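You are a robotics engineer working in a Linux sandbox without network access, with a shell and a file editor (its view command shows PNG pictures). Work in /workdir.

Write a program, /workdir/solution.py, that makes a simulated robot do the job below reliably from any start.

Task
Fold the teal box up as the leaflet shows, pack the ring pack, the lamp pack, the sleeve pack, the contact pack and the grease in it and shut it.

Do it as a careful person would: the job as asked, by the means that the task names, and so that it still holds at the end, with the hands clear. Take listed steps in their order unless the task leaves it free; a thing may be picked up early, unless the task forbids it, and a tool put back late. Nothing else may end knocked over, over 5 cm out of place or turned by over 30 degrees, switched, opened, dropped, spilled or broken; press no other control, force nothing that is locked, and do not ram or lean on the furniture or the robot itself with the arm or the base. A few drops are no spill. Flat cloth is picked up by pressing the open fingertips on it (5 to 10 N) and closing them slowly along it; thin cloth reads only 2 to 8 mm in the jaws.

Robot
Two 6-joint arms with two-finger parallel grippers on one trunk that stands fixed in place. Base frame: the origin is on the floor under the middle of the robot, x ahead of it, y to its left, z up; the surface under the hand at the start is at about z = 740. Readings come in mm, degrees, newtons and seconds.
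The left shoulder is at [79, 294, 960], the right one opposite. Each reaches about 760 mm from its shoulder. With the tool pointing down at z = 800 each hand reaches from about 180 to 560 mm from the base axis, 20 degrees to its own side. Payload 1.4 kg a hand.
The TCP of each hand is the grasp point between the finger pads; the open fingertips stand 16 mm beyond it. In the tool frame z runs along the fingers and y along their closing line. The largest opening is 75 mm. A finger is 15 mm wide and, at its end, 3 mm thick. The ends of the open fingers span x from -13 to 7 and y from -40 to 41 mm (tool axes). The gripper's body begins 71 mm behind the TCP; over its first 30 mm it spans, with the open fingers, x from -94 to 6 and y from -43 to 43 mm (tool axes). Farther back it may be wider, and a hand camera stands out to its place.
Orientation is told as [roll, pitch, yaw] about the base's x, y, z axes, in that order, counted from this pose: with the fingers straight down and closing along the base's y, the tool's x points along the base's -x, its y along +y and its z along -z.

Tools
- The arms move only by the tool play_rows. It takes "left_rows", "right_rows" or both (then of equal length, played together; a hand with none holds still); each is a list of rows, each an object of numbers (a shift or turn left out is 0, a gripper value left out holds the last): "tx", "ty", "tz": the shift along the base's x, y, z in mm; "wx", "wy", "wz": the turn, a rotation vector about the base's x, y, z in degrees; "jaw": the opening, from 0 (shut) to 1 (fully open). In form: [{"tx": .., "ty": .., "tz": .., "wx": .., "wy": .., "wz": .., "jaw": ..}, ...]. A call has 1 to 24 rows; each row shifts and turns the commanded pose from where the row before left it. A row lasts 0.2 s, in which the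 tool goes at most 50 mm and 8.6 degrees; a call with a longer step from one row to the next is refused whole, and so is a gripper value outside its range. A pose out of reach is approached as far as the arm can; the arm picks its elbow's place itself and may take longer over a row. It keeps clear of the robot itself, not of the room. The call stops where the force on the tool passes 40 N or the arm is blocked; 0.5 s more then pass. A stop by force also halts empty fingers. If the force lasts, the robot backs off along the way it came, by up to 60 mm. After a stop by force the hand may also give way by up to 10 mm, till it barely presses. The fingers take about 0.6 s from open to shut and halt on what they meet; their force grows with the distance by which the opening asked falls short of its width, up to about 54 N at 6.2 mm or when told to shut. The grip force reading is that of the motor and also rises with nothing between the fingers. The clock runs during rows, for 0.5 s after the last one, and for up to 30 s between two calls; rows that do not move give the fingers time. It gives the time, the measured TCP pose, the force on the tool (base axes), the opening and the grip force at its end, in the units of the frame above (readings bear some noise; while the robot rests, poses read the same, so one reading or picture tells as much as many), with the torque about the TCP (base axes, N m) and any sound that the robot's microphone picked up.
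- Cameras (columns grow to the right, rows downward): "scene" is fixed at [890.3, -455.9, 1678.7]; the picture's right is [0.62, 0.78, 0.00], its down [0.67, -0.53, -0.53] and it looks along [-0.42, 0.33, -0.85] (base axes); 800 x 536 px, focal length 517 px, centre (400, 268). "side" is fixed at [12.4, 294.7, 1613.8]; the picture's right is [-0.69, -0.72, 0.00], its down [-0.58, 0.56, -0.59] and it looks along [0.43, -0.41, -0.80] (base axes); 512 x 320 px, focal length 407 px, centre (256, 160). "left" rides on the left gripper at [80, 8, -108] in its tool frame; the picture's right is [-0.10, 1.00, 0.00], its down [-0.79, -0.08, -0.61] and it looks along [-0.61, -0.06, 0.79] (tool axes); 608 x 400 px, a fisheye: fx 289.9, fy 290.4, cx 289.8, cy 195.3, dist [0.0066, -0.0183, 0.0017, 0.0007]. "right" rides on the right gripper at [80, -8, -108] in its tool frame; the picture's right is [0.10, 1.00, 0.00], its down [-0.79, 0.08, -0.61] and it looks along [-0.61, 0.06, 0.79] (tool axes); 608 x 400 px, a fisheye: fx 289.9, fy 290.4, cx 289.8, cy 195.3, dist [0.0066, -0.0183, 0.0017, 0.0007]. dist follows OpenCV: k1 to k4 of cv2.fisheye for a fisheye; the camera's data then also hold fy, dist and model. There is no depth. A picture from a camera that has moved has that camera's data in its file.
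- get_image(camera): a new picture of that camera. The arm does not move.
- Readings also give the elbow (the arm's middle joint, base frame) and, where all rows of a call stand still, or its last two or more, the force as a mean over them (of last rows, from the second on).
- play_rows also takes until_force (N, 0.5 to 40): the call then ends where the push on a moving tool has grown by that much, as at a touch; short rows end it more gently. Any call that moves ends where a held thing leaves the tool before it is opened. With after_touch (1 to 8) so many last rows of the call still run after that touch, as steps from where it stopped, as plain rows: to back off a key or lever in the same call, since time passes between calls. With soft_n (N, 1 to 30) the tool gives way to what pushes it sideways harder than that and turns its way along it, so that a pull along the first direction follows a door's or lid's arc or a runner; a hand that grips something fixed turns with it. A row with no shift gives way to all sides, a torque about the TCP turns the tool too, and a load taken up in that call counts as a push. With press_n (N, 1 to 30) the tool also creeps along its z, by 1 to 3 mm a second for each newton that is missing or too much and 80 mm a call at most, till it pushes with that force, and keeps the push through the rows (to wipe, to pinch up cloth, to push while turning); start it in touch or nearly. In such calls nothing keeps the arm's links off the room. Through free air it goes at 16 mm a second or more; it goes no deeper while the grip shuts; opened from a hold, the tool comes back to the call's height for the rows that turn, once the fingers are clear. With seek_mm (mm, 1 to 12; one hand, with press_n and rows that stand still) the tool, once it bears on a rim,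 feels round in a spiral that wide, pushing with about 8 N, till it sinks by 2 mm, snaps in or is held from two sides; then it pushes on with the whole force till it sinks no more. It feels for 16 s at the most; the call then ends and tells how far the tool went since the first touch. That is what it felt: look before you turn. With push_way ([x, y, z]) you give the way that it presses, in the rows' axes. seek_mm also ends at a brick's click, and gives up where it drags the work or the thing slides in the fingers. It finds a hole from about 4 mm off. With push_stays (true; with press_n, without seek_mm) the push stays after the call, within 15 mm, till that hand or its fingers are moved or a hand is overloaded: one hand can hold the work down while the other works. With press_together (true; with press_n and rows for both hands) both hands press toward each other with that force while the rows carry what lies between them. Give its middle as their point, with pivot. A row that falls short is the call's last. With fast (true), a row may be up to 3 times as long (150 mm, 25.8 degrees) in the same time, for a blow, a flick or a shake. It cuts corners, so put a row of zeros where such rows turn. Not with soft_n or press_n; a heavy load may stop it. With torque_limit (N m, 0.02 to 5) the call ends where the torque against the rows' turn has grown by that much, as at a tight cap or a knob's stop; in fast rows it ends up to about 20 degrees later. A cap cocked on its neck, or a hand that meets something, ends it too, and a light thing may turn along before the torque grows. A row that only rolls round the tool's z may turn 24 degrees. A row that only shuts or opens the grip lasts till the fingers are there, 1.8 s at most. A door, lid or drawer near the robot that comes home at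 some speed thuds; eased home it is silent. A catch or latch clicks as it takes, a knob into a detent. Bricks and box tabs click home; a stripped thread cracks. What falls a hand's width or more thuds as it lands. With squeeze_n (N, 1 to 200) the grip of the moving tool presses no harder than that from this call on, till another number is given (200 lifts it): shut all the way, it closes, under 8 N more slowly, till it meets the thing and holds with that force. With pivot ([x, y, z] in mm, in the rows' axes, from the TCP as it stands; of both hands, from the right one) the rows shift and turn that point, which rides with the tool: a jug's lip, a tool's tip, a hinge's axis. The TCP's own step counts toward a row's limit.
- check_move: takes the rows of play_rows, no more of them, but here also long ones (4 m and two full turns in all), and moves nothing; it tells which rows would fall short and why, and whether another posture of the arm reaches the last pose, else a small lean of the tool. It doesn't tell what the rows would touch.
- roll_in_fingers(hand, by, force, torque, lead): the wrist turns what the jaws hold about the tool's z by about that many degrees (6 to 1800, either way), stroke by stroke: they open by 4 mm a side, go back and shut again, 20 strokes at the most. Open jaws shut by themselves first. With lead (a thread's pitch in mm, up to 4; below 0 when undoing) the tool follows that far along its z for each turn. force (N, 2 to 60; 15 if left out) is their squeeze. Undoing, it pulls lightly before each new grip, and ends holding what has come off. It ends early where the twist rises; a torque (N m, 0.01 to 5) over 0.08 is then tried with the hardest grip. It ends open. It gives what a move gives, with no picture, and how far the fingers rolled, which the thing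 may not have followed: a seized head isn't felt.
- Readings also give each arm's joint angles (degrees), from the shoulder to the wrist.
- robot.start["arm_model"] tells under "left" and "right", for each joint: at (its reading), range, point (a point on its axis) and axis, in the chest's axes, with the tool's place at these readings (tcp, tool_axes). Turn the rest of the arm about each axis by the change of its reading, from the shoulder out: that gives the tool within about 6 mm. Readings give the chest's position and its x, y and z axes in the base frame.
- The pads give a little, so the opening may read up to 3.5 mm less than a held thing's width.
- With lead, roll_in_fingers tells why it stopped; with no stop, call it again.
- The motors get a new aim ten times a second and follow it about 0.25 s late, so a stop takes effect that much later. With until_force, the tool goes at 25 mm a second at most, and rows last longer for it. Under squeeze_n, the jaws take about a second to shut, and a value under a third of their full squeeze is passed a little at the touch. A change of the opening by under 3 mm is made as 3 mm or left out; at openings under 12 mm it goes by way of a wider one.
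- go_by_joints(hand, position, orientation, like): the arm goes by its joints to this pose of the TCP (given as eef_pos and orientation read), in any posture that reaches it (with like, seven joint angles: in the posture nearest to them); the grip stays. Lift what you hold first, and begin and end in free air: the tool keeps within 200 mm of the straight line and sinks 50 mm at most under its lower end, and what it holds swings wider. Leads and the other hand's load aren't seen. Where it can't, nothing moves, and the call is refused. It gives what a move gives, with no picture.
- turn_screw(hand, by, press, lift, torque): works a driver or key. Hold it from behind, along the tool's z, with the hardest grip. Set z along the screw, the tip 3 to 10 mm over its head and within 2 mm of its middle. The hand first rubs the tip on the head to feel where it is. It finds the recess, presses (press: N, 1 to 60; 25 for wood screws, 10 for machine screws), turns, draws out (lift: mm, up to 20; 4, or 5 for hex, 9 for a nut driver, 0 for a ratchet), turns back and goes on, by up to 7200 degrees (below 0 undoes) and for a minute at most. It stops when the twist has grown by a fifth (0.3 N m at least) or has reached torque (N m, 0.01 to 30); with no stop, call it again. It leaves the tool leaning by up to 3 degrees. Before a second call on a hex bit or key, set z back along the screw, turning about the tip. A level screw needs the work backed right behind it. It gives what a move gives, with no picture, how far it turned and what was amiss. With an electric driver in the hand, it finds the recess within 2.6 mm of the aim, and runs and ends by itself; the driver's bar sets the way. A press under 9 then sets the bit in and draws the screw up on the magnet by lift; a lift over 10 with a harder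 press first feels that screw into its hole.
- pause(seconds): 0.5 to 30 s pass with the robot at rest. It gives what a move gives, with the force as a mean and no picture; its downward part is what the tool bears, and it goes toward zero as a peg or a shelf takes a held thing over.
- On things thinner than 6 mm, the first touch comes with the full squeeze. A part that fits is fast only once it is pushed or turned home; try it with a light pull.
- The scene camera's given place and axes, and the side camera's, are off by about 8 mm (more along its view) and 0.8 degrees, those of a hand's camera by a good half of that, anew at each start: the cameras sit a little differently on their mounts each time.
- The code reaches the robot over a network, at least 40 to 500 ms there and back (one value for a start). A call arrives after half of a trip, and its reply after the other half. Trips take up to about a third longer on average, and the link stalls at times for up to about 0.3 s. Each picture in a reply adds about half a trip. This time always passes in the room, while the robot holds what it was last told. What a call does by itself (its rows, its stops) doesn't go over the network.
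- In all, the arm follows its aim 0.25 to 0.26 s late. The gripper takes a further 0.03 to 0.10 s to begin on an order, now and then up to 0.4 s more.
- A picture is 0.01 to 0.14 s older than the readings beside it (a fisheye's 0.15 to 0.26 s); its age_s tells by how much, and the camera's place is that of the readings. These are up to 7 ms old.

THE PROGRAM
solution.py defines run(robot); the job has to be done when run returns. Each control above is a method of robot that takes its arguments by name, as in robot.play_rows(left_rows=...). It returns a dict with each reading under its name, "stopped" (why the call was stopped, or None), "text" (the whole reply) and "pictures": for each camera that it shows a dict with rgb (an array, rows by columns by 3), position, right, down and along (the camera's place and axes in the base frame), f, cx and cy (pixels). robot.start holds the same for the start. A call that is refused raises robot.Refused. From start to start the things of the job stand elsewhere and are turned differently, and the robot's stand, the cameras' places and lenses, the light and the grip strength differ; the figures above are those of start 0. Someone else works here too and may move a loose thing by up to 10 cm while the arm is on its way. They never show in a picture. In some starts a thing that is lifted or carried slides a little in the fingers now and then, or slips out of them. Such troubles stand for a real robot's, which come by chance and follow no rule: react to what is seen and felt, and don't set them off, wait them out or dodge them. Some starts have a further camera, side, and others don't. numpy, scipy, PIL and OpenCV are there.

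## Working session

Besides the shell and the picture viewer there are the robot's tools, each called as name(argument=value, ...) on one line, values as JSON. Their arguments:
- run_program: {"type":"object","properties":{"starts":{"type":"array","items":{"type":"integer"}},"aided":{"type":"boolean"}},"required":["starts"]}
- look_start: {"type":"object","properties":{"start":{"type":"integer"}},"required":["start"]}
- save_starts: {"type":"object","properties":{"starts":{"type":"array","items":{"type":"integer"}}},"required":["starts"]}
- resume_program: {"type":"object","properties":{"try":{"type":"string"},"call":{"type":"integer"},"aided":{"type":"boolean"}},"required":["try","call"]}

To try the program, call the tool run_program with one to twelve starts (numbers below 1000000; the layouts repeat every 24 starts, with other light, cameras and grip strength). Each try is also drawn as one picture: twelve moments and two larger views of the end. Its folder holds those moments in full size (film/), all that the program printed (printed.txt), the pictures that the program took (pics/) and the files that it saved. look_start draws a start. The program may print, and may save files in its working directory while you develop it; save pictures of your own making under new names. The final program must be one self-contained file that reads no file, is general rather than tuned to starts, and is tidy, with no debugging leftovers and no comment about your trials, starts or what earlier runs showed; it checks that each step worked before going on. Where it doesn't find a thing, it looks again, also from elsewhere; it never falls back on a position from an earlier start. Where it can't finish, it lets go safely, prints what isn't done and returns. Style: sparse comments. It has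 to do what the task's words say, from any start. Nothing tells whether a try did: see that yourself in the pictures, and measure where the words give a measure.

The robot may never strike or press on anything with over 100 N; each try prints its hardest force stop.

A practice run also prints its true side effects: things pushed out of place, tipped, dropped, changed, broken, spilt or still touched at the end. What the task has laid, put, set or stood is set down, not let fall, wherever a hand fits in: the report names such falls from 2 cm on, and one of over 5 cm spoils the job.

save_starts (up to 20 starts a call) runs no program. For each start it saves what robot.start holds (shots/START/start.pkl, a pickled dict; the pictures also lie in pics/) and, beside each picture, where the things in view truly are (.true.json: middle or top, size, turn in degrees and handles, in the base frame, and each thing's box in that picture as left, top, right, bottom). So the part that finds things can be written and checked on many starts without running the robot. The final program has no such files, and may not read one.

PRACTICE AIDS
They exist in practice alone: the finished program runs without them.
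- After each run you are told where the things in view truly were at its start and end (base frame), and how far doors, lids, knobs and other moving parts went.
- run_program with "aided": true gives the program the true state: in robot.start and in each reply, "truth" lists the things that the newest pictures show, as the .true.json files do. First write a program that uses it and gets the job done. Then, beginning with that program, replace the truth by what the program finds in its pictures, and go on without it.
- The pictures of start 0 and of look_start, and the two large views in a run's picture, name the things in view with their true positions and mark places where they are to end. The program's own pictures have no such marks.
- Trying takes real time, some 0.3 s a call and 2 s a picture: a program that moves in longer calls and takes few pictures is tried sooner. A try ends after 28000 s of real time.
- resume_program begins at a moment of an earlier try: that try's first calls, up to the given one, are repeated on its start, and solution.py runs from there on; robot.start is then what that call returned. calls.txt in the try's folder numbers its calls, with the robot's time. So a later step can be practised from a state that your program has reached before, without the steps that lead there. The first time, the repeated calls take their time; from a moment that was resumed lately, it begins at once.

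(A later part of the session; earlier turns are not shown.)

```bash
cd /workdir && cat src/g_job.py src/b_model.py && cat dev/build.py dev/ed.py
```

```text
# ---------------------------------------------------------------- the job

class Job(Folder):
    def let_go(self):
        """Opens whatever grips, draws the hands back along their fingers and takes them away."""
        self.holding.clear()
        for h in HANDS:
            with contextlib.suppress(Trouble):
                self.relax(h)
                self.go(**{h: [Way(), Way()]}, step=15)
                self.relax(h)
                jaw = 75 if self.opening(h) > 1 else None
                clear = backed(Way(self.tip(h), self.axes.T @ self.want[h].R, at=TIP), 35, jaw)
                away = [clear, Way(clear.point + Z * max(110 - clear.point[2], 0))] if self.tip(h)[2] < 110 else []
                self.go(**{h: [Way(jaw=jaw)] * 4 + away}, step=20, squeeze_n=200)
        for h in HANDS:
            with contextlib.suppress(Trouble, self.robot.Refused):
                self.park(h)
                self.restate(h)

    def persist(self, what, step, done=None, tries=3):
        """Repeats a step till it shows as done. Without a check, getting through it is enough."""
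        self.doing = what
        for _ in range(tries):
            try:
                step()
                if done is None or done():
                    return
            except Trouble as trouble:
                print(f"{what}: {trouble}")
                self.let_go()
                for h, moved in zip(HANDS if self.clicks else HANDS[::-1], (20, 0)):
                    self.look(h, 0, 140 if h == "right" else -20, moved)
                    self.park(h)
                if done and done():
                    return
        raise Trouble("it failed every time")

    def stands(self, name, least):
        return lambda: self.angles[name] > least

    def fold_tray(self):
        for s in END:
            self.persist(f"raising the {END[s]} side", lambda: self.twist(s), self.stands(END[s] + " side", 42), 4)
        for s in END:
            self.persist(f"creasing the {END[s]} side", lambda: self.set_side(s), self.stands(END[s] + " side", 67 - 3 * s))
        for t, ear in ((1, " back ear"), (-1, " front ear")):
            for s in (-1, 1):
                self.persist(f"folding the {END[s]}{ear}", lambda: self.fold_ear(s, t), self.stands(END[s] + ear, 35))
        self.persist("rolling the front wall over", self.lock_front, lambda: self.clicks > 0)

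    def fold_lid(self):
        for name, *how in (("near wing", (421, -135, 193), (-19, 12), (11, 1), 0, 125),
                           ("flap", (437, -31, 164), (0, 20), (0, 2), 3, 134),
                           ("far wing", (460, -43, 141), (45, 0), (2, 7), 14, 135)):
            self.persist(f"bending the {name}", lambda: self.bend(name, *how), self.stands(name, 48))
        self.persist("creasing the back ears", self.set_back_ears)
        self.persist("creasing the wings", self.set_wings, lambda: min(self.angles["near wing"], self.angles["far wing"]) > 84)
        self.persist("raising the back wall", self.raise_back, self.stands("back", 15))

    def work(self):
        self.doing = "finding the things"
        self.survey()
        self.persist("clearing the table", self.clear_bench, tries=5)
        self.fold_tray()
        self.fold_lid()
        for name in GOODS:
            self.persist(f"packing the {name}", lambda: self.pack(name), tries=2)
        self.persist("shutting the lid", self.shut, self.is_shut, 4)
        self.park(*HANDS)


def run(robot):
    job = Job(robot)
    try:
        job.work()
    except (Trouble, robot.Refused) as trouble:
        with contextlib.suppress(robot.Refused):
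            job.let_go()
        print(f"Not done: {job.doing} ({trouble}), and all that comes after it.")
# ---------------------------------------------------------------- the box and the goods
# Box frame: origin under the middle of the base, x to the near side, y to the lid.

def mirrored(half):
    return half + [(-x, y) for x, y in half[::-1]]


END = {1: "near", -1: "far"}
PANELS = {  # parent, a point of the crease, bearing away from the crease, outline
    "base": (None, (0, 0), 0, mirrored([(101.5, -86.8), (101.5, 86.4)])),
    "front": ("base", (0, -86.8), 270, mirrored([(102, -86.8), (102, -139.7)])),
    "rim": ("front", (0, -139.7), 270, mirrored([(98.5, -139.7), (98.5, -146.5)])),
    "inner": ("rim", (0, -146.5), 270,
              mirrored([(98.5, -146.5), (96, -198.5), (74, -198.5), (72, -201.5), (41, -201.5), (39, -198.5)])),
    "back": ("base", (0, 86.4), 90, mirrored([(102, 86.4), (102, 139.2)])),
    "lid": ("back", (0, 139.2), 90, mirrored([(97.1, 139.2), (97.1, 303)])),
    "flap": ("lid", (0, 303), 90, mirrored([(92, 303), (81, 350)])),
}
for s, end in END.items():
    PANELS[end + " side"] = ("base", (101.5 * s, 0), 90 - 90 * s,
                             [(x * s, y) for x, y in ((101.5, -84), (155, -84), (155, 84), (101.5, 84))])
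    PANELS[end + " wing"] = ("lid", (97.1 * s, 240), 90 - 90 * s, [
        (x * s, y) for x, y in ((97.1, 146), (110, 151), (122, 162), (133, 178), (143, 198), (143, 281), (97.1, 297))])
    for t, which in ((-1, " front ear"), (1, " back ear")):
        PANELS[end + which] = (end + " side", (124 * s, 83 * t), 90 * t, [
            (x * s, y * t) for x, y in ((105, 83), (105, 143.5), (143, 143.5), (153.5, 123), (153.5, 83))])
NAMES = list(PANELS)
CARD = 3.0

GOODS = {  # length, width, height, hue, place in the box
    "ring pack": (66, 48, 20, 214, (-48, 37)),
    "lamp pack": (66, 40, 22, 47, (1, -31)),
    "sleeve pack": (60, 36, 20, 3, (-56, -34)),
    "contact pack": (64, 32, 18, 268, (57, -32)),
    "grease": (49, 49, 21, 139, (46, 40)),
}


def crease(name):
    _, point, out, _ = PANELS[name]
    return vec(*point, CARD / 2), out


class Blank:
    """Points round the edge of each panel, and where they go as the creases turn."""

    def __init__(self):
        self.parent = [NAMES.index(PANELS[n][0] or n) for n in NAMES]
        self.pivot = np.array([crease(n)[0] for n in NAMES])
        self.axis = np.array([heading(crease(n)[1] - 90) for n in NAMES])
        self.carries = np.eye(len(NAMES), dtype=bool)
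        rings = []
        for k, name in enumerate(NAMES):
            self.carries[k] |= self.carries[self.parent[k]]
            corners = np.array([(x, y, CARD / 2) for x, y in PANELS[name][3]])
            rings.append(np.concatenate([np.linspace(a, b, int(np.linalg.norm(b - a) / 7) + 1, endpoint=False)
                                         for a, b in zip(corners, np.roll(corners, -1, 0))]))
        self.points = np.concatenate(rings)
        self.panel = np.repeat(np.arange(len(rings)), [len(r) for r in rings])
        self.rings = [np.flatnonzero(self.panel == k) for k in range(len(rings))]
        self.after = np.concatenate([np.roll(r, -1) for r in self.rings])
        self.before = np.concatenate([np.roll(r, 1) for r in self.rings])

    def fold(self, origin, axes, angles):
        """The points, and each panel's axes and pivot. angles[0] belongs to the base and is idle."""
        R, t = [axes], [origin]
        for k in range(1, len(NAMES)):
            j = self.parent[k]
            R.append(R[j] @ turn(self.axis[k], angles[k]))
            t.append(t[j] + (R[j] - R[k]) @ self.pivot[k])
        R, t = np.array(R), np.array(t)
        return (np.einsum("nij,nj->ni", R[self.panel], self.points) + t[self.panel], R,
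                np.einsum("nij,nj->ni", R, self.pivot) + t)


BLANK = Blank()
"""dev: exec the src parts into one namespace and add logging"""
import glob,os,re,sys,pickle,time,inspect
def source(parts=None):
    return '\n\n'.join(open(f).read() for f in sorted(glob.glob('/workdir/src/[a-z]_*.py')) if parts is None or os.path.basename(f)[0] in parts)
TN={'right front ear':('RFe','near front ear'),'left front ear':('LFe','far front ear'),'right back ear':('RBe','near back ear'),'left back ear':('LBe','far back ear'),'right side':('R','near side'),'left side':('L','far side'),'front wall':('F','front'),'wall top':('T','rim'),'inner wall':('I','inner'),'back wall':('B','back'),'lid':('Lid','lid'),'right lid wing':('Rw','near wing'),'left lid wing':('Lw','far wing'),'lid flap':('Flap','flap')}
SH={v[1]:v[0] for v in TN.values()}
SKIP=('play','go','fly','call','urge','shut_jaws','pinch','view','<lambda>','<genexpr>','<listcomp>')
def logged(Base,ns,HELP=False,RESUME=None,UNTIL=None,LIMIT=150,FAULTS={}):
    import numpy as np
    np.set_printoptions(precision=1,suppress=True,linewidth=200)
    wrap=ns['wrap']; BOX=ns['BOX']
    class G(Base):
        def __init__(s,robot):
            sys.stdout=open('out.txt','w',buffering=1); s.no=int(re.search(r'start(\d+)',os.getcwd()).group(1)); s.T={}; s.n=0; s.pics=[]; s.seen=[]; s.states={}; s.old={}; s.stepno=0; s.t0=time.time(); s.npic=0; s.skip=0
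            if RESUME:
                run,s.skip=RESUME; s.robot=robot
                d=pickle.loads(pickle.load(open(glob.glob(f'/workdir/runs/{run}_*/states.pkl')[0] if len(run)==3 else f'/workdir/runs/{run}/states.pkl','rb'))[s.skip])
                s.want={h:ns['Way']() for h in ns['HANDS']}; s.arms={h:ns['Arm'](h) for h in ns['HANDS']}
                for h,w in d.pop('want').items(): s.want[h].__dict__.update(w)
                for h,m in d.pop('arms').items(): s.arms[h].__dict__.update(m)
                s.__dict__.update(d); s.stepno=0
            else: super().__init__(robot)
        def survey(s):
            if not s.skip:
                super().survey()
                print('edge',s.edge,'goods',{n[:2]:s.gerr(n) for n in s.goods}); pickle.dump((s.bare,s.tall,s.goods,s.edge),open('map.pkl','wb')); s.save()
        def gerr(s,n):
            if n not in s.T: return s.goods[n].round()
            t=s.T[n]; return np.r_[s.goods[n][:2]-t['centre'][:2],wrap(2*(s.goods[n][2]-t['yaw']))/2*(n!='grease')].round().astype(int)
        def find(s,name,views,*a,**k):
            r=super().find(name,views,*a,**k)
            if len(views)==1: print('  find',name,(s.goods[name].round(),s.gerr(name)) if r else 'NONE')
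            return r
        def persist(s,what,*a,**k):
            s.stepno+=1
            if s.stepno<s.skip: return
            s.states[s.stepno]=pickle.dumps(dict({k:v for k,v in s.__dict__.items() if k not in('robot','pics','states','read','want','arms','skip','t0','npic')},want={h:w.__dict__ for h,w in s.want.items()},arms={h:m.__dict__ for h,m in s.arms.items()},read={k:v for k,v in s.read.items() if k!='pictures'}))
            s.save()
            if UNTIL and (s.stepno>=UNTIL if isinstance(UNTIL,int) else UNTIL in what) or os.path.exists('stop'): raise StopIteration
            print(f"== {s.stepno} {what} after #{s.n} real {(time.time()-s.t0)/60:.0f}")
            return super().persist(what,*a,**k)
        def fault(s,name):
            f=s.__dict__.setdefault('faults',list(FAULTS.get(s.no,())))
            if name in f: f.remove(name); print('FAULT',name); return True
        def roll_front(s):
            super().roll_front()
            if s.fault('spring'): raise ns['Trouble']('injected')
        def urge(s,h,way,u,*a):
            if h=='left' and 'shut' in s.doing and s.fault('tuck'): return
            return super().urge(h,way,u,*a)
        def trim(s,h):
            if 'packing' in s.doing and sys._getframe(1).f_code.co_name=='carry_to' and s.fault('carry'): raise ns['Trouble']('injected')
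            return super().trim(h)
        def take(s,r):
            if 'truth' in r: s.seen=[t['name'] for t in r['truth']]
            for t in r.get('truth',[]): s.T[t['name']]=t
            return super().take(r)
        def true_angles(s): return {TN[n[9:]][1]:t['now'] for n,t in s.T.items() if n[9:] in TN and 'now' in t and n in s.seen}
        def fit(s,view,rough=False):
            pre=pickle.dumps((s.state,s.cov,s.angles,s.doubt)); s.quality=(0,0)
            ok=super().fit(view,rough); b=s.T.get('teal box'); A=s.true_angles()
            s.pics.append(dict(pic={k:v for k,v in view.picture.items() if k!='rgb'},png=ns['cv2'].imencode('.png',view.picture['rgb'])[1],hand=view.hand,q=getattr(view,'q',None),pre=pre,rough=rough,n=s.n,box=b and (*b['centre'][:2],b['yaw']),A=A,T={n:s.T[n] for n in ns['GOODS'] if n in s.T}))
            o=f"  fit {view.hand} {'ok' if ok else 'BAD'} {s.quality[0]}/{s.quality[1]}"
            if b:
                e=np.r_[s.state[BOX][:2]-b['centre'][:2],wrap(s.state[32]-b['yaw'])]; bad={n:a for n,a in A.items() if abs(s.angles[n]-a)>7}
                o+=f" e{e} "+' '.join(f"{SH[n]}:{s.angles[n]:.0f}/{a:.0f}" for n,a in bad.items())
                if HELP and s.stepno:
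                    if not ok or np.hypot(*e[:2])>12 or abs(e[2])>3:
                        o+=' HELPED'; s.state,s.cov,_,_=pickle.loads(pre); s.cov[30:,:]=0; s.cov[:,30:]=0; s.cov[BOX,BOX]=np.diag([9,9,1.]); s.put(*b['centre'][:2],b['yaw']); ok=True
                        for h,m in s.arms.items(): m.errors=s.state[ns['SLOT'][h]].copy()
                    s.angles.update(bad)
            else: o+=f" {s.state[BOX]} "+' '.join(f"{SH[n]}:{a:.0f}" for n,a in s.angles.items() if n!='base' and abs(a-s.old.get(n,0))>5); s.old.update(s.angles)
            print(re.sub(r' +',' ',o).replace('[ ','[')); return ok
        def call(s,name,**a):
            if os.path.exists('halt') or time.time()-s.t0>LIMIT*60: raise StopIteration
            r=super().call(name,**a); s.n+=1
            if name=='get_image': return r
            r['text']=re.sub(r'stops so far.*','',r['text'])
            ex=[l[:110] for l in r['text'].split('\n') if l and not re.match(r'(time|left_|right_|chest|left joints|right joints|stopped|taken)',l)]
            hs=[h for h in s.arms if h+'_rows' in a]
            f=sys._getframe(1)
            while f.f_code.co_name in SKIP: f=f.f_back
            o=f"#{s.n} {f.f_code.co_name} t={s.read['time']:.0f} {'STOP '+r['stopped'][:70] if r.get('stopped') else ''} {ex or ''}"
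            for h in hs:
                w=s.want[h]; t=s.tip(h,w.at); o+=f" {h[0]}{t.round().astype(int)} e{(t-s.local(w.point)).round().astype(int)} F{(s.read[h+'_ft_force']@s.axes).round().astype(int)} o{s.read[h+'_opening']:.0f}/{s.read[h+'_finger_force']:.0f}"
            b=s.T.get('teal box')
            if b:
                d=f"{b['centre'][0]:.0f},{b['centre'][1]:.0f},{b['yaw']%360:.0f}"+(f" t{b['tilt']} z{b['centre'][2]:.0f}" if b['tilt'] or b['centre'][2]>742 else '')
                o+=' | '+(d if d!=s.old.get('box') else '')+' '; s.old['box']=d
                now={SH[n]:round(v) for n,v in s.true_angles().items()}
                now.update({n[:2]:'{:.0f},{:.0f},{:.0f}'.format(*s.T[n]['centre'])+(f"t{s.T[n]['tilt']}" if s.T[n]['tilt'] else '') for n in ns['GOODS'] if n in s.T})
                o+=' '.join(f"{k}={v}" for k,v in now.items() if v!=s.old.get(k,0)); s.old.update(now)
            print(re.sub(r' +',' ',o).replace('[ ','['),flush=True)
            return r
        def save(s): pickle.dump(s.pics,open('pics.pkl','wb')); pickle.dump(s.states,open('states.pkl','wb'))
        def work(s):
            try: super().work(); print('DONE real',(time.time()-s.t0)/60)
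            except StopIteration: print('HALTED')
            except ns['Trouble']: raise
            except Exception: import traceback; traceback.print_exc(file=sys.stdout)
            finally: s.save()
    return G
def make(**k):
    """writes a dev solution.py: frozen source + logging"""
    open('/workdir/solution.py','w').write(source()+f"\n\nimport sys; sys.path.insert(0,'/workdir/dev'); import build; Job=build.logged(Job,globals(),**{k!r})\n")
if __name__=='__main__':
    if sys.argv[1:]==['final']: open('/workdir/solution.py','w').write(source())
    else: make(**eval('dict('+','.join(sys.argv[1:])+')'))
def sub(p,*pairs):
    p='/workdir/src/'+p; s=open(p).read()
    for a,b in pairs:
        assert s.count(a)==1,(p,a,s.count(a)); s=s.replace(a,b)
    open(p,'w').write(s)
```

```bash
cd /workdir && cat src/c_vision.py; cat dev/sum.sh; ls dev
```

```text
# ---------------------------------------------------------------- pictures

def sample(image, uv):
    return ndimage.map_coordinates(image, [uv[..., 1], uv[..., 0]], order=1, mode="nearest")


class View:
    """A picture, sorted into card and background. A camera's pose is (place, axes as columns)."""

    def __init__(self, picture, hand=None, arm=None):
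        self.picture, self.hand = picture, hand
        self.pose = vec(*picture["position"]), np.array([picture[k] for k in ("right", "down", "along")], float).T
        if hand:
            self.q = arm.q
            p, R = arm.fk(arm.q)
            self.mount = (self.pose[0] - p) @ R, R.T @ self.pose[1]
        self.rgb = cv2.GaussianBlur(picture["rgb"].astype(np.float32), (0, 0), .8)
        self.hue, self.sat, self.val = cv2.split(cv2.cvtColor(self.rgb, cv2.COLOR_RGB2HSV))
        beige = (self.hue > 15) & (self.hue < 80) & (self.sat > .04) & (self.sat < .5)
        bright = self.val[beige & (self.val > 90)]
        self.light = np.median(bright) if bright.size else 150
        self.ground = beige & (self.val > .38 * self.light)
        self.teal = (abs(self.hue - 180) < 19) & (self.sat > .33) & (self.val > .1 * self.light)
        self.vote = (self.teal * 1.0 - self.ground)[::2, ::2].astype(np.float32)

    def project(self, P, pose):
        c, k = (P - pose[0]) @ pose[1], self.picture
        if k.get("model") == "fisheye":
            r = np.hypot(c[..., 0], c[..., 1]) + 1e-9
            angle = np.arctan2(r, c[..., 2])
            scale = angle * np.polyval([*k["dist"][::-1], 1], np.minimum(angle, 1.4) ** 2) / r
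        else:
            scale = 1 / np.maximum(c[..., 2], 20)
        return c[..., :2] * scale[..., None] * (k["f"], k.get("fy", k["f"])) + (k["cx"], k["cy"])

    def onto(self, uv, pose, z):
        """Where the pixel's ray meets a level plane."""
        k = self.picture
        xy = (uv - (k["cx"], k["cy"])) / (k["f"], k.get("fy", k["f"]))
        r = np.hypot(*xy) + 1e-9
        ray = pose[1] @ np.r_[xy, r / np.tan(r) if k.get("model") == "fisheye" else 1]
        return pose[0] + ray * (z - pose[0][2]) / min(ray[2], -.02)

    def inside(self, uv, margin=2):
        return ((uv > margin) & (uv < np.array(self.val.shape[::-1]) - 1 - margin)).all(-1)

    def edges(self):
        """Points where card borders on background, with the outward normals."""
        mask = self.teal.astype(np.uint8)
        loops = [c[:, 0] for c in cv2.findContours(mask, cv2.RETR_LIST, cv2.CHAIN_APPROX_NONE)[0] if len(c) > 40]
        uv = np.concatenate(loops + [np.zeros((1, 2))]).astype(float)
        gy, gx = np.gradient(cv2.GaussianBlur(mask.astype(np.float32), (0, 0), 1.5))
        normal = -np.stack([sample(gx, uv), sample(gy, uv)], 1)
        normal /= np.linalg.norm(normal, axis=1)[:, None] + 1e-9
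        steps = np.arange(-3.5, 3.6, .5)
        red = sample(self.rgb[..., 0], uv[:, None] + normal[:, None] * steps[:, None])
        rise = np.clip((red - red[:, :1]) / np.maximum(red[:, -1:] - red[:, :1], 1), 0, 1)
        good = (red[:, -1] > red[:, 0] + 15) & (sample(self.ground * 1.0, uv + 4 * normal) > .5) & self.inside(uv, 4)
        offset = 3.5 - (rise[:, 1:] + rise[:, :-1]).sum(1) / 4
        return (uv + normal * offset[:, None])[good], normal[good]

    def cover(self, uv, shrink=1):
        mask = np.zeros(self.teal[::shrink, ::shrink].shape, np.uint8)
        corners = np.round(uv * 4 / shrink).astype(np.int32)
        for ring in BLANK.rings:
            cv2.fillPoly(mask, [corners[ring]], 1, shift=2)
        return mask

    def overlap(self, P, pose):
        return float(self.vote.ravel() @ self.cover(self.project(P, pose), 2).ravel())

    def outline(self, P, R, pose):
        """The blank's silhouette: indices of its points, their places on the card's face and outward normals."""
        uv = self.project(P, pose)
        along = uv[BLANK.after] - uv[BLANK.before]
        normal = along[:, ::-1] * (1, -1) / (np.linalg.norm(along, axis=1)[:, None] + 1e-9)
        mask = self.cover(uv)
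        ahead, behind = (sample(mask, uv + normal * d) > 0 for d in (2.5, -2.5))
        index = np.flatnonzero((ahead != behind) & self.inside(uv, 5))
        normal = normal[index] * np.where(ahead[index], -1, 1)[:, None]
        half = R[BLANK.panel[index], :, 2] * CARD / 2
        outward = np.sign(((self.project(P[index] + half, pose) - uv[index]) * normal).sum(1))
        return index, P[index] + half * outward[:, None], normal

    def spot(self, name, pose, z):
        """Places (misfit, x, y, yaw) where one of the goods may lie at height z."""
        length, width, height, hue, _ = GOODS[name]
        off = abs(wrap(self.hue - hue))
        mask = (off < 17) & (self.sat > (.58 if name == "lamp pack" else .36)) & (self.val > .16 * self.light)
        mask = cv2.medianBlur(mask.astype(np.uint8), 3)
        count, labels, stats, _ = cv2.connectedComponentsWithStats(cv2.dilate(mask, np.ones((7, 7), np.uint8)))
        ways = np.array([heading(a)[:2] for a in range(0, 360, 15)])
        if length == width:
            body = np.array([heading(a) * width / 2 + Z * h for a in range(0, 360, 15) for h in (height - 6, height)])
        else:
            body = np.array([(x * length, y * width, h) for x in (-.5, .5) for y in (-.5, .5) for h in (1, height)])
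        found = []
        for k in np.argsort(-stats[1:, 4])[:4] + 1:
            uv = np.argwhere((labels == k) & (mask > 0))[:, ::-1]
            middle = self.onto(uv.mean(0), pose, z + height * .8)
            scale = np.linalg.norm(middle - pose[0]) / self.picture["f"]
            if not .12 < len(uv) * scale ** 2 / (length * width) < 2:
                continue
            reach = (uv @ ways.T).max(0) + 1

            def misfit(x):
                P = body @ turn(Z, x[2]).T + (x[0], x[1], z)
                return ((self.project(P, pose) @ ways.T).max(0) - reach) * scale

            fits = [least_squares(misfit, (*middle[:2], yaw), loss="soft_l1", max_nfev=12)
                    for yaw in ((0,) if length == width else (0, 60, 120))]
            best = min(fits, key=lambda f: f.cost)
            found.append((float(np.sqrt(np.mean(best.fun ** 2))), *best.x))
        return sorted(found)


# ---------------------------------------------------------------- keeping track

ARM_DOUBT = [.4, .7, .7, 4, 1.3, 2.8, 3, 3, 3, 4, 3, 4, .4, .4, .4]
FINGERTIPS = np.array([(6, -39.3, 13), (6, 39.3, 13)])
SLOT = {"left": slice(0, 15), "right": slice(15, 30)}
BOX, SHAKE, LIFT, BENDS = slice(30, 33), slice(33, 39), slice(39, 42), slice(42, None)


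class Eyes(Motion):
    """Fits the blank's outline to each picture. One Kalman filter holds both arms' errors and the box's place."""

    def __init__(self, robot):
        super().__init__(robot)
        self.state = np.zeros(33)
        self.cov = np.diag(np.square(ARM_DOUBT * 2 + [300, 300, 90]))
        self.angles = dict.fromkeys(NAMES, 0.0)
        self.doubt = dict.fromkeys(NAMES, .7)

    def view(self, h):
        return View(self.call("get_image", camera=h)["pictures"][h], h, self.arms[h])

    def camera(self, view, state=None):
        state = self.state if state is None else state
        if not view.hand:
            return view.pose
        errors = state[SLOT[view.hand]]
        p, R = self.arms[view.hand].true_pose(view.q, errors)
        return p + R @ (view.mount[0] + errors[9:12]), R @ rotvec(errors[12:]) @ view.mount[1]

    def put(self, x, y, yaw):
        self.state[BOX] = x, y, yaw
        self.origin, self.axes = vec(x, y, TABLE), turn(Z, yaw)

    def believe(self, state, cov):
        self.state, self.cov = state, cov
        self.put(*state[BOX])
        for h, arm in self.arms.items():
            arm.errors = state[SLOT[h]].copy()

    def unsure(self, mm):
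        self.cov[BOX, BOX] += np.diag([mm, mm, mm / 2.5]) ** 2

    def expect(self, name, angle, doubt):
        self.angles[name], self.doubt[name] = angle, doubt

    @staticmethod
    def folded(x):
        z, roll, pitch = x[LIFT]
        return BLANK.fold(vec(x[30], x[31], TABLE + z), turn(Z, x[32]) @ rotvec(vec(roll, pitch, 0)), x[BENDS])

    def search(self, view, x, spread):
        """Moves and folds the blank, one number at a time, till it covers what is teal."""
        pose, x, start = self.camera(view, x), x.copy(), x.copy()
        free = [k for k in range(30, len(x)) if (k < 33 and spread[k] > 1) or (k >= 42 and spread[k] > 9)]

        def score(x):
            return view.overlap(self.folded(x)[0], pose) - 6 * np.sum(((x - start)[free] / spread[free]) ** 2)

        best = score(x)
        for share in (1, .5, .25):
            for _ in range(8):
                before = best
                for k in free:
                    for step in np.array((1, -1) if k < 33 else (1, -1, 2, -2)) * share * min(spread[k], 12 if k == 32 else 40):
                        trial = x.copy()
                        trial[k] += step
                        if (value := score(trial)) > best:
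                            best, x = value, trial
                if best == before:
                    break
        return x, best

    def fit(self, view, rough=False):
        """Takes in one picture. False, and nothing is changed, if the outline doesn't fit."""
        shake = [.8] * 3 + [.2] * 3 if view.hand else [9] * 3 + [.9] * 3
        lift = [.3, .1, .1] if max(self.angles.values()) < 40 else [1.5, .8, .8]
        prior = np.r_[self.state, np.zeros(9), [self.angles[n] for n in NAMES]]
        spread = np.r_[np.sqrt(np.diag(self.cov)), shake, lift, [self.doubt[n] for n in NAMES]]
        weight = np.diag(spread ** -2.0)
        weight[:33, :33] = np.linalg.inv(self.cov)
        x = self.search(view, prior, spread)[0]
        uv, normal = view.edges()
        if len(uv) < 60:
            return False
        tree = cKDTree(np.c_[uv, normal * 12])
        twist = np.zeros((6, len(x)))
        twist[:, SHAKE] = np.eye(6)
        for turn_no, scale in enumerate((30, 20, 14, 10) * bool(rough) + (8, 6, 5, 4, 3, 2, 2, 1.5, 1.5, 1.2)):
            place, axes = self.camera(view, x)
            if view.hand and turn_no % 5 == 0:
                for k in range(len(x))[SLOT[view.hand]]:
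                    p, R = self.camera(view, x + .2 * (np.arange(len(x)) == k))
                    twist[:, k] = np.r_[p - place, logrot(R @ axes.T)] / .2
            pose = place + x[SHAKE][:3], rotvec(x[SHAKE][3:]) @ axes
            P, R, pivots = self.folded(x)
            index, P, n = view.outline(P, R, pose)
            at = view.project(P, pose)
            apart, nearest = tree.query(np.c_[at, n * 12])
            miss = ((at - uv[nearest]) * n).sum(1)
            trust = (apart < 3 * scale + 4) / (1 + (miss / scale) ** 2) ** 2
            g = np.stack([((view.project(P + e * .1, pose) - at) * n).sum(1) / .1 for e in (X, Y, Z)], 1)
            lever = np.radians(np.cross(P - vec(x[30], x[31], TABLE), g))
            J = -np.c_[g, np.radians(np.cross(P - pose[0], g))] @ twist
            J[:, BOX], J[:, LIFT] = np.c_[g[:, :2], lever[:, 2]], np.c_[g[:, 2], (lever @ R[0])[:, :2]]
            hinge = np.einsum("kij,kj->ki", R, BLANK.axis)
            J[:, BENDS] = np.radians(np.cross(P, g) @ hinge.T - g @ np.cross(hinge, pivots).T) * BLANK.carries[BLANK.panel[index]]
            J[:, BENDS.start] = 0
            w = trust / max(.7, scale / 3) ** 2 / max(1, trust.sum() / 50)
            H = weight + J.T @ (J * w[:, None])
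            x = x - np.linalg.solve(H, J.T @ (w * miss) + weight @ (x - prior))
        outside, inside = (sample(view.vote, (at + n * d) / 2) for d in (5, -5))
        matched = (apart < 7) & (abs(miss) < 2.5)
        against = ~matched & ((outside > .5) | (inside < -.5))
        self.quality = matched.sum(), against.sum()
        if matched.sum() < 25 or against.sum() > .6 * matched.sum():
            return False
        cov = np.linalg.inv(H)
        self.believe(x[:33], cov[:33, :33])
        for name, angle, variance in zip(NAMES, x[BENDS], np.diag(cov)[BENDS]):
            self.expect(name, angle, min(self.doubt[name], 3 * np.sqrt(variance) + 2))
        return True

    def sight_fingertips(self, views):
        """The open fingertips in a hand's own pictures tell how its camera sits."""
        view, seen = views[0], []
        brightest = np.max([v.val / v.light for v in views], 0)
        for uv in view.project(FINGERTIPS, view.mount):
            window = uv + np.stack(np.meshgrid(np.arange(-24, 24, .25), np.arange(-24, 30, .25)), -1)
            labels = ndimage.label(sample(brightest, window) < .3)[0]
            dark = window[labels == np.bincount(labels[-1], minlength=2)[1:].argmax() + 1]
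            if not len(dark):
                return
            seen.append(dark[dark[:, 1] < dark[:, 1].min() + 3].mean(0))

        def misfit(state):
            errors = state[SLOT[view.hand]]
            return (view.project(FINGERTIPS, (view.mount[0] + errors[9:12], rotvec(errors[12:]) @ view.mount[1])) - seen).ravel()

        miss = misfit(self.state)
        J = np.transpose([misfit(self.state + step * .1) - miss for step in np.eye(33)]) / .1
        weight = np.linalg.inv(J @ self.cov @ J.T + .5 * np.eye(4))
        if miss @ weight @ miss < 30:
            gain = self.cov @ J.T @ weight
            self.believe(self.state - gain @ miss, self.cov - gain @ J @ self.cov)

    def discover(self, view):
        """Looks for the flat blank anywhere in the picture."""
        count, _, stats, middles = cv2.connectedComponentsWithStats(view.teal.astype(np.uint8))
        if count < 2:
            return False
        middle = view.onto(middles[1 + np.argmax(stats[1:, 4])], self.camera(view), TABLE)
        x, spread = np.r_[self.state, np.zeros(9 + len(NAMES))], np.zeros(42 + len(NAMES))
        spread[BOX] = 40
        tries = []
        for yaw in range(0, 360, 30):
            x[BOX] = *(middle - 70 * heading(yaw + 90))[:2], yaw
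            tries.append(self.search(view, x, spread))
        self.put(*max(tries, key=lambda t: t[1])[0][BOX])
        return self.fit(view, rough=True)
#!/bin/bash
# usage: sum.sh NNN  -> steps, troubles, bad fits
for d in /workdir/runs/$1_*; do echo "--- $(basename $d)"; grep -h "^==\|^[a-zA-Z]\|BAD\|HELPED\|STOP\|leant\|heard\|Error" $d/out.txt | grep -v "^edge" | sed 's/^== \([0-9]*\) .* after #\([0-9]*\).*/[\1@\2]/' | cut -c1-${2:-130} | tr '\n' ' '; echo; done
__pycache__
aik.py
brief.py
build.py
cache
cal.pkl
cal.py
cal2.py
cal3.py
cal4.py
calib.py
clash.py
col.py
e1.py
e15.py
e2.py
e3.py
e4.py
ed.py
ev.py
exp.py
flat.py
geom.py
kin.py
lay.py
m.py
mont.py
p_.py
pl.py
r1.py
reach.py
rect.npy
rect.py
rig.py
rig2.py
s1.py
s2.py
s3.py
s4.py
s5.py
s6.py
scan.py
st10.py
st11.py
stiff.py
stub.py
sum.sh
sw.py
t.py
t2.py
t3.py
t4.py
t5.py
top.py
top2.py
util.py
v1.py
v2.py
v3.py
v4.py
```

```bash
cd /workdir && grep -A45 "^== 22" runs/077_start3/out.txt | cut -c1-230; echo; grep -A40 "^== 22" runs/077_start22/out.txt | cut -c1-230
```

```text
== 22 shutting the lid after #381 real 50
#382 look t=749 l[24 -106 174] e[1 2 -1] F[0 2 1] o75/0 | 
 fit left ok 183/0 e[-2.2 -0.9 0.8] 
#384 shut t=752 l[9 -124 119] e[-1 1 -1] F[-1 3 -1] o70/0 | 
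#385 shut t=754 l[9 -87 47] e[-1 1 1] F[0 -3 2] o70/0 | 
#386 slip_under_lid t=757 r[126 247 145] e[1 0 0] F[0 -4 1] o0/44 | 
#387 slip_under_lid t=760 r[64 230 26] e[2 0 1] F[0 -3 -1] o0/44 | 
#388 shut t=763 r[35 134 172] e[0 3 -1] F[-1 2 -1] o0/44 | 413,-24,214 Lid=8 ri=474,-28,753 la=397,-1,754 sl=441,37,753 co=347,-28,752 gr=397,-79,754
#389 shut t=765 l[8 -84 49] e[-2 4 3] F[0 -2 0] o70/0 r[11 51 180] e[-4 7 3] F[5 -2 0] o0/44 | 413,-24,213 Lid=21 ri=473,-28,753 co=347,-27,752 gr=396,-79,754
#390 shut t=766 r[8 9 143] e[-4 2 7] F[4 0 1] o0/43 | Lid=45 ri=474,-28,753
#391 shut t=768 l[11 -126 73] e[1 -1 -2] F[-1 1 -4] o70/0 | 412,-24,213 ri=473,-28,753 co=346,-27,752
#392 shut t=770 r[10 1 118] e[-2 0 3] F[4 0 1] o0/44 | Lid=57
#393 shut t=771 r[12 2 103] e[0 -1 3] F[3 0 2] o0/44 | Lid=64
#394 shut t=772 r[12 1 99] e[0 -1 3] F[1 1 2] o0/44 | Lid=66
#395 shut t=773 l[9 -92 75] e[-1 -2 -1] F[0 -3 1] o70/0 | Flap=69
#396 shut t=775 l[9 -77 69] e[-1 -9 -7] F[2 -7 -1] o70/0 | Flap=90
#397 shut t=776 l[9 -67 69] e[-1 -9 -7] F[0 -5 -2] o70/0 | Flap=104 co=347,-27,752
#398 shut t=777 r[14 -3 67] e[2 3 -3] F[-1 -1 1] o0/44 | 414,-28,212 Lid=87 Flap=92 ri=475,-33,753 la=399,-4,754 sl=444,34,753 co=348,-29,752 gr=397,-82,754
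#399 shut t=779 l[8 -138 100] e[-2 2 0] F[1 3 -2] o70/0 | B=88 Flap=91
#400 shut t=781 r[15 -6 53] e[3 3 -3] F[3 0 5] o0/44 | R=90 B=90 Lid=92 Flap=88
#401 shut t=786 r[16 -5 52] e[4 3 -4] F[-1 0 10] o0/44 | 
#402 shut t=789 r[18 -5 158] e[2 0 -3] F[0 -1 -1] o0/44 | Lid=93 Flap=87
#403 park t=791 r[193 207 190] e[-2 1 0] F[-6 1 1] o0/44 | 
#404 look t=793 l[21 -68 176] e[0 0 1] F[1 -3 0] o70/0 | 
 fit left ok 275/0 e[-3.7 -1.9 -0.4] Flap:76/87
#406 is_shut t=795 l[19 -69 175] e[0 0 0] F[3 -8 -3] o70/0 | 
#408 park t=798 l[-107 -322 189] e[-3 1 -1] F[-4 3 0] o70/0 r[208 188 190] e[-2 0 0] F[-2 1 0] o0/43 | RBe=92 B=88
DONE real 53.01141375700633

== 22 shutting the lid after #375 real 49
#376 look t=716 l[25 -107 173] e[0 0 -2] F[0 3 0] o75/0 | 
 fit left ok 195/1 e[-1.9 -2.2 0.5] T:72/80
#378 shut t=718 l[11 -121 120] e[1 4 0] F[-4 4 -1] o70/0 | 
#379 shut t=720 l[11 -87 47] e[1 1 1] F[1 -1 1] o70/0 | 399,-26,207 ri=462,-40,753 sl=433,31,753 co=335,-24,752
#380 slip_under_lid t=723 r[123 249 145] e[-2 2 0] F[-1 2 1] o0/43 | 
#381 slip_under_lid t=726 r[62 233 25] e[0 3 0] F[3 -3 2] o0/44 | 
#382 shut t=729 r[33 135 170] e[-2 4 -3] F[-2 2 -1] o0/43 | 410,-26,213 Lid=6 ri=474,-35,753 la=392,-2,754 sl=438,33,753 co=346,-31,752 gr=396,-85,754
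#383 shut t=731 l[11 -84 49] e[1 4 3] F[0 -1 0] o70/0 r[9 53 177] e[-6 9 1] F[5 1 0] o0/43 | Lid=21 la=391,-2,754 gr=395,-84,754
#384 shut t=732 r[6 12 143] e[-6 5 6] F[6 0 2] o0/43 | 410,-26,212 Lid=45
#385 shut t=734 l[14 -124 73] e[4 1 -2] F[0 -1 -3] o70/0 | co=346,-30,752
#386 shut t=736 r[8 4 118] e[-4 4 3] F[6 -1 2] o0/44 | Lid=57 co=346,-31,752
#387 shut t=737 r[10 5 101] e[-2 2 2] F[5 1 2] o0/43 | Lid=64 ri=473,-35,753 la=392,-2,754
#388 shut t=738 r[10 5 99] e[-2 2 2] F[1 0 2] o0/43 | Lid=66
#389 shut t=739 l[11 -91 76] e[1 -1 0] F[0 -3 0] o70/0 | Flap=69
FAULT tuck
#390 shut t=740 r[10 0 80] e[-2 6 8] F[-2 3 5] o0/43 | Lid=76 Flap=51 ri=474,-35,753 sl=439,33,753
#391 shut t=741 r[10 0 76] e[-2 6 10] F[1 3 7] o0/43 | Lid=80 Flap=41
#392 shut t=743 l[8 -136 99] e[-2 4 -1] F[-2 3 -1] o70/0 | B=91 Lid=84 Flap=50
#393 shut t=744 r[11 -3 63] e[-1 6 7] F[4 3 8] o0/43 | Lid=86 Flap=37
#394 shut t=749 r[12 -3 59] e[0 6 4] F[0 2 13] o0/43 | Lid=87 Flap=18
#395 shut t=752 r[12 0 165] e[1 2 -4] F[5 -1 -2] o0/43 | Lid=57 Flap=41 co=346,-30,752
#396 park t=754 r[182 213 190] e[-3 2 0] F[-4 1 1] o0/43 | Lid=53
#397 look t=756 l[24 -67 176] e[2 0 1] F[1 -3 -1] o70/0 | 
 fit left ok 196/34 e[-3.7 -2.5 0.2] T:72/80 Lid:91/53 Flap:90/41
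#399 is_shut t=758 l[20 -68 176] e[3 1 1] F[1 -2 -1] o70/0 | 
#401 look t=760 l[22 -107 176] e[3 2 1] F[-2 7 2] o70/0 | 
 fit left ok 199/39 e[-3.3 -1.7 0.2] T:72/80 Lid:81/53 Flap:90/41
#403 shut t=762 l[12 -121 120] e[2 4 0] F[-3 5 -1] o70/0 | 
#404 shut t=764 l[11 -87 47] e[1 1 1] F[1 -4 2] o70/0 | RBe=88 co=346,-31,752 gr=395,-85,754
#405 slip_under_lid t=767 r[123 250 145] e[-1 3 0] F[-2 0 1] o0/43 | 
#406 slip_under_lid t=770 r[62 233 24] e[0 3 -1] F[2 0 2] o0/43 | B=51
#407 shut t=773 r[34 135 172] e[-1 4 -1] F[-3 2 -1] o0/43 | ri=474,-36,753
#408 shut t=775 l[11 -86 47] e[1 2 1] F[-1 -1 0] o70/0 r[14 49 176] e[-1 5 -1] F[6 -1 1] o0/43 | 411,-27,212 Lid=59 la=392,-3,754 sl=439,32,753 gr=396,-86,754
#409 shut t=776 r[-11 34 162] e[-23 26 26] F[6 4 6] o0/43 | 413,-16,213 ri=477,-21,753 la=395,8,754 sl=442,45,753 co=349,-21,752 gr=399,-75,754
#410 shut t=778 l[12 -125 73] e[2 0 -2] F[0 0 -3] o70/0 | 402,-2,212 Lid=58 ri=464,-6,753 la=384,22,754 sl=432,58,753 co=338,-6,752 gr=387,-61,754
#411 shut t=779 r[1 8 130] e[-11 8 15] F[4 1 4] o0/43 | 384,20,210 Flap=42 ri=446,15,753 la=368,44,754 sl=417,78,753 co=320,17,752 gr=368,-39,753
#412 shut t=781 r[3 9 111] e[-9 7 11] F[3 1 3] o0/44 | 378,30,210 B=66 ri=439,26,753 la=362,54,754 sl=411,88,753 co=314,27,752 gr=361,-29,753
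#413 shut t=782 r[2 10 99] e[-10 7 13] F[1 1 4] o0/43 | 375,36,210 RBe=104 ri=436,32,753 la=359,59,754 sl=408,94,753 co=312,32,752 gr=359,-23,753
#414 shut t=783 l[13 -95 75] e[3 -5 -1] F[0 -5 0] o70/0 | RBe=96 B=61 Lid=61 gr=359,-23,754
#415 shut t=785 l[10 -56 87] e[0 12 11] F[0 -2 1] o70/0 | 367,50,211 RBe=94 B=50 Lid=56 LBe=92 Lw=98 ri=429,47,753 la=352,71,754 sl=400,108,753 co=305,43,752 gr=352,-9,754
```

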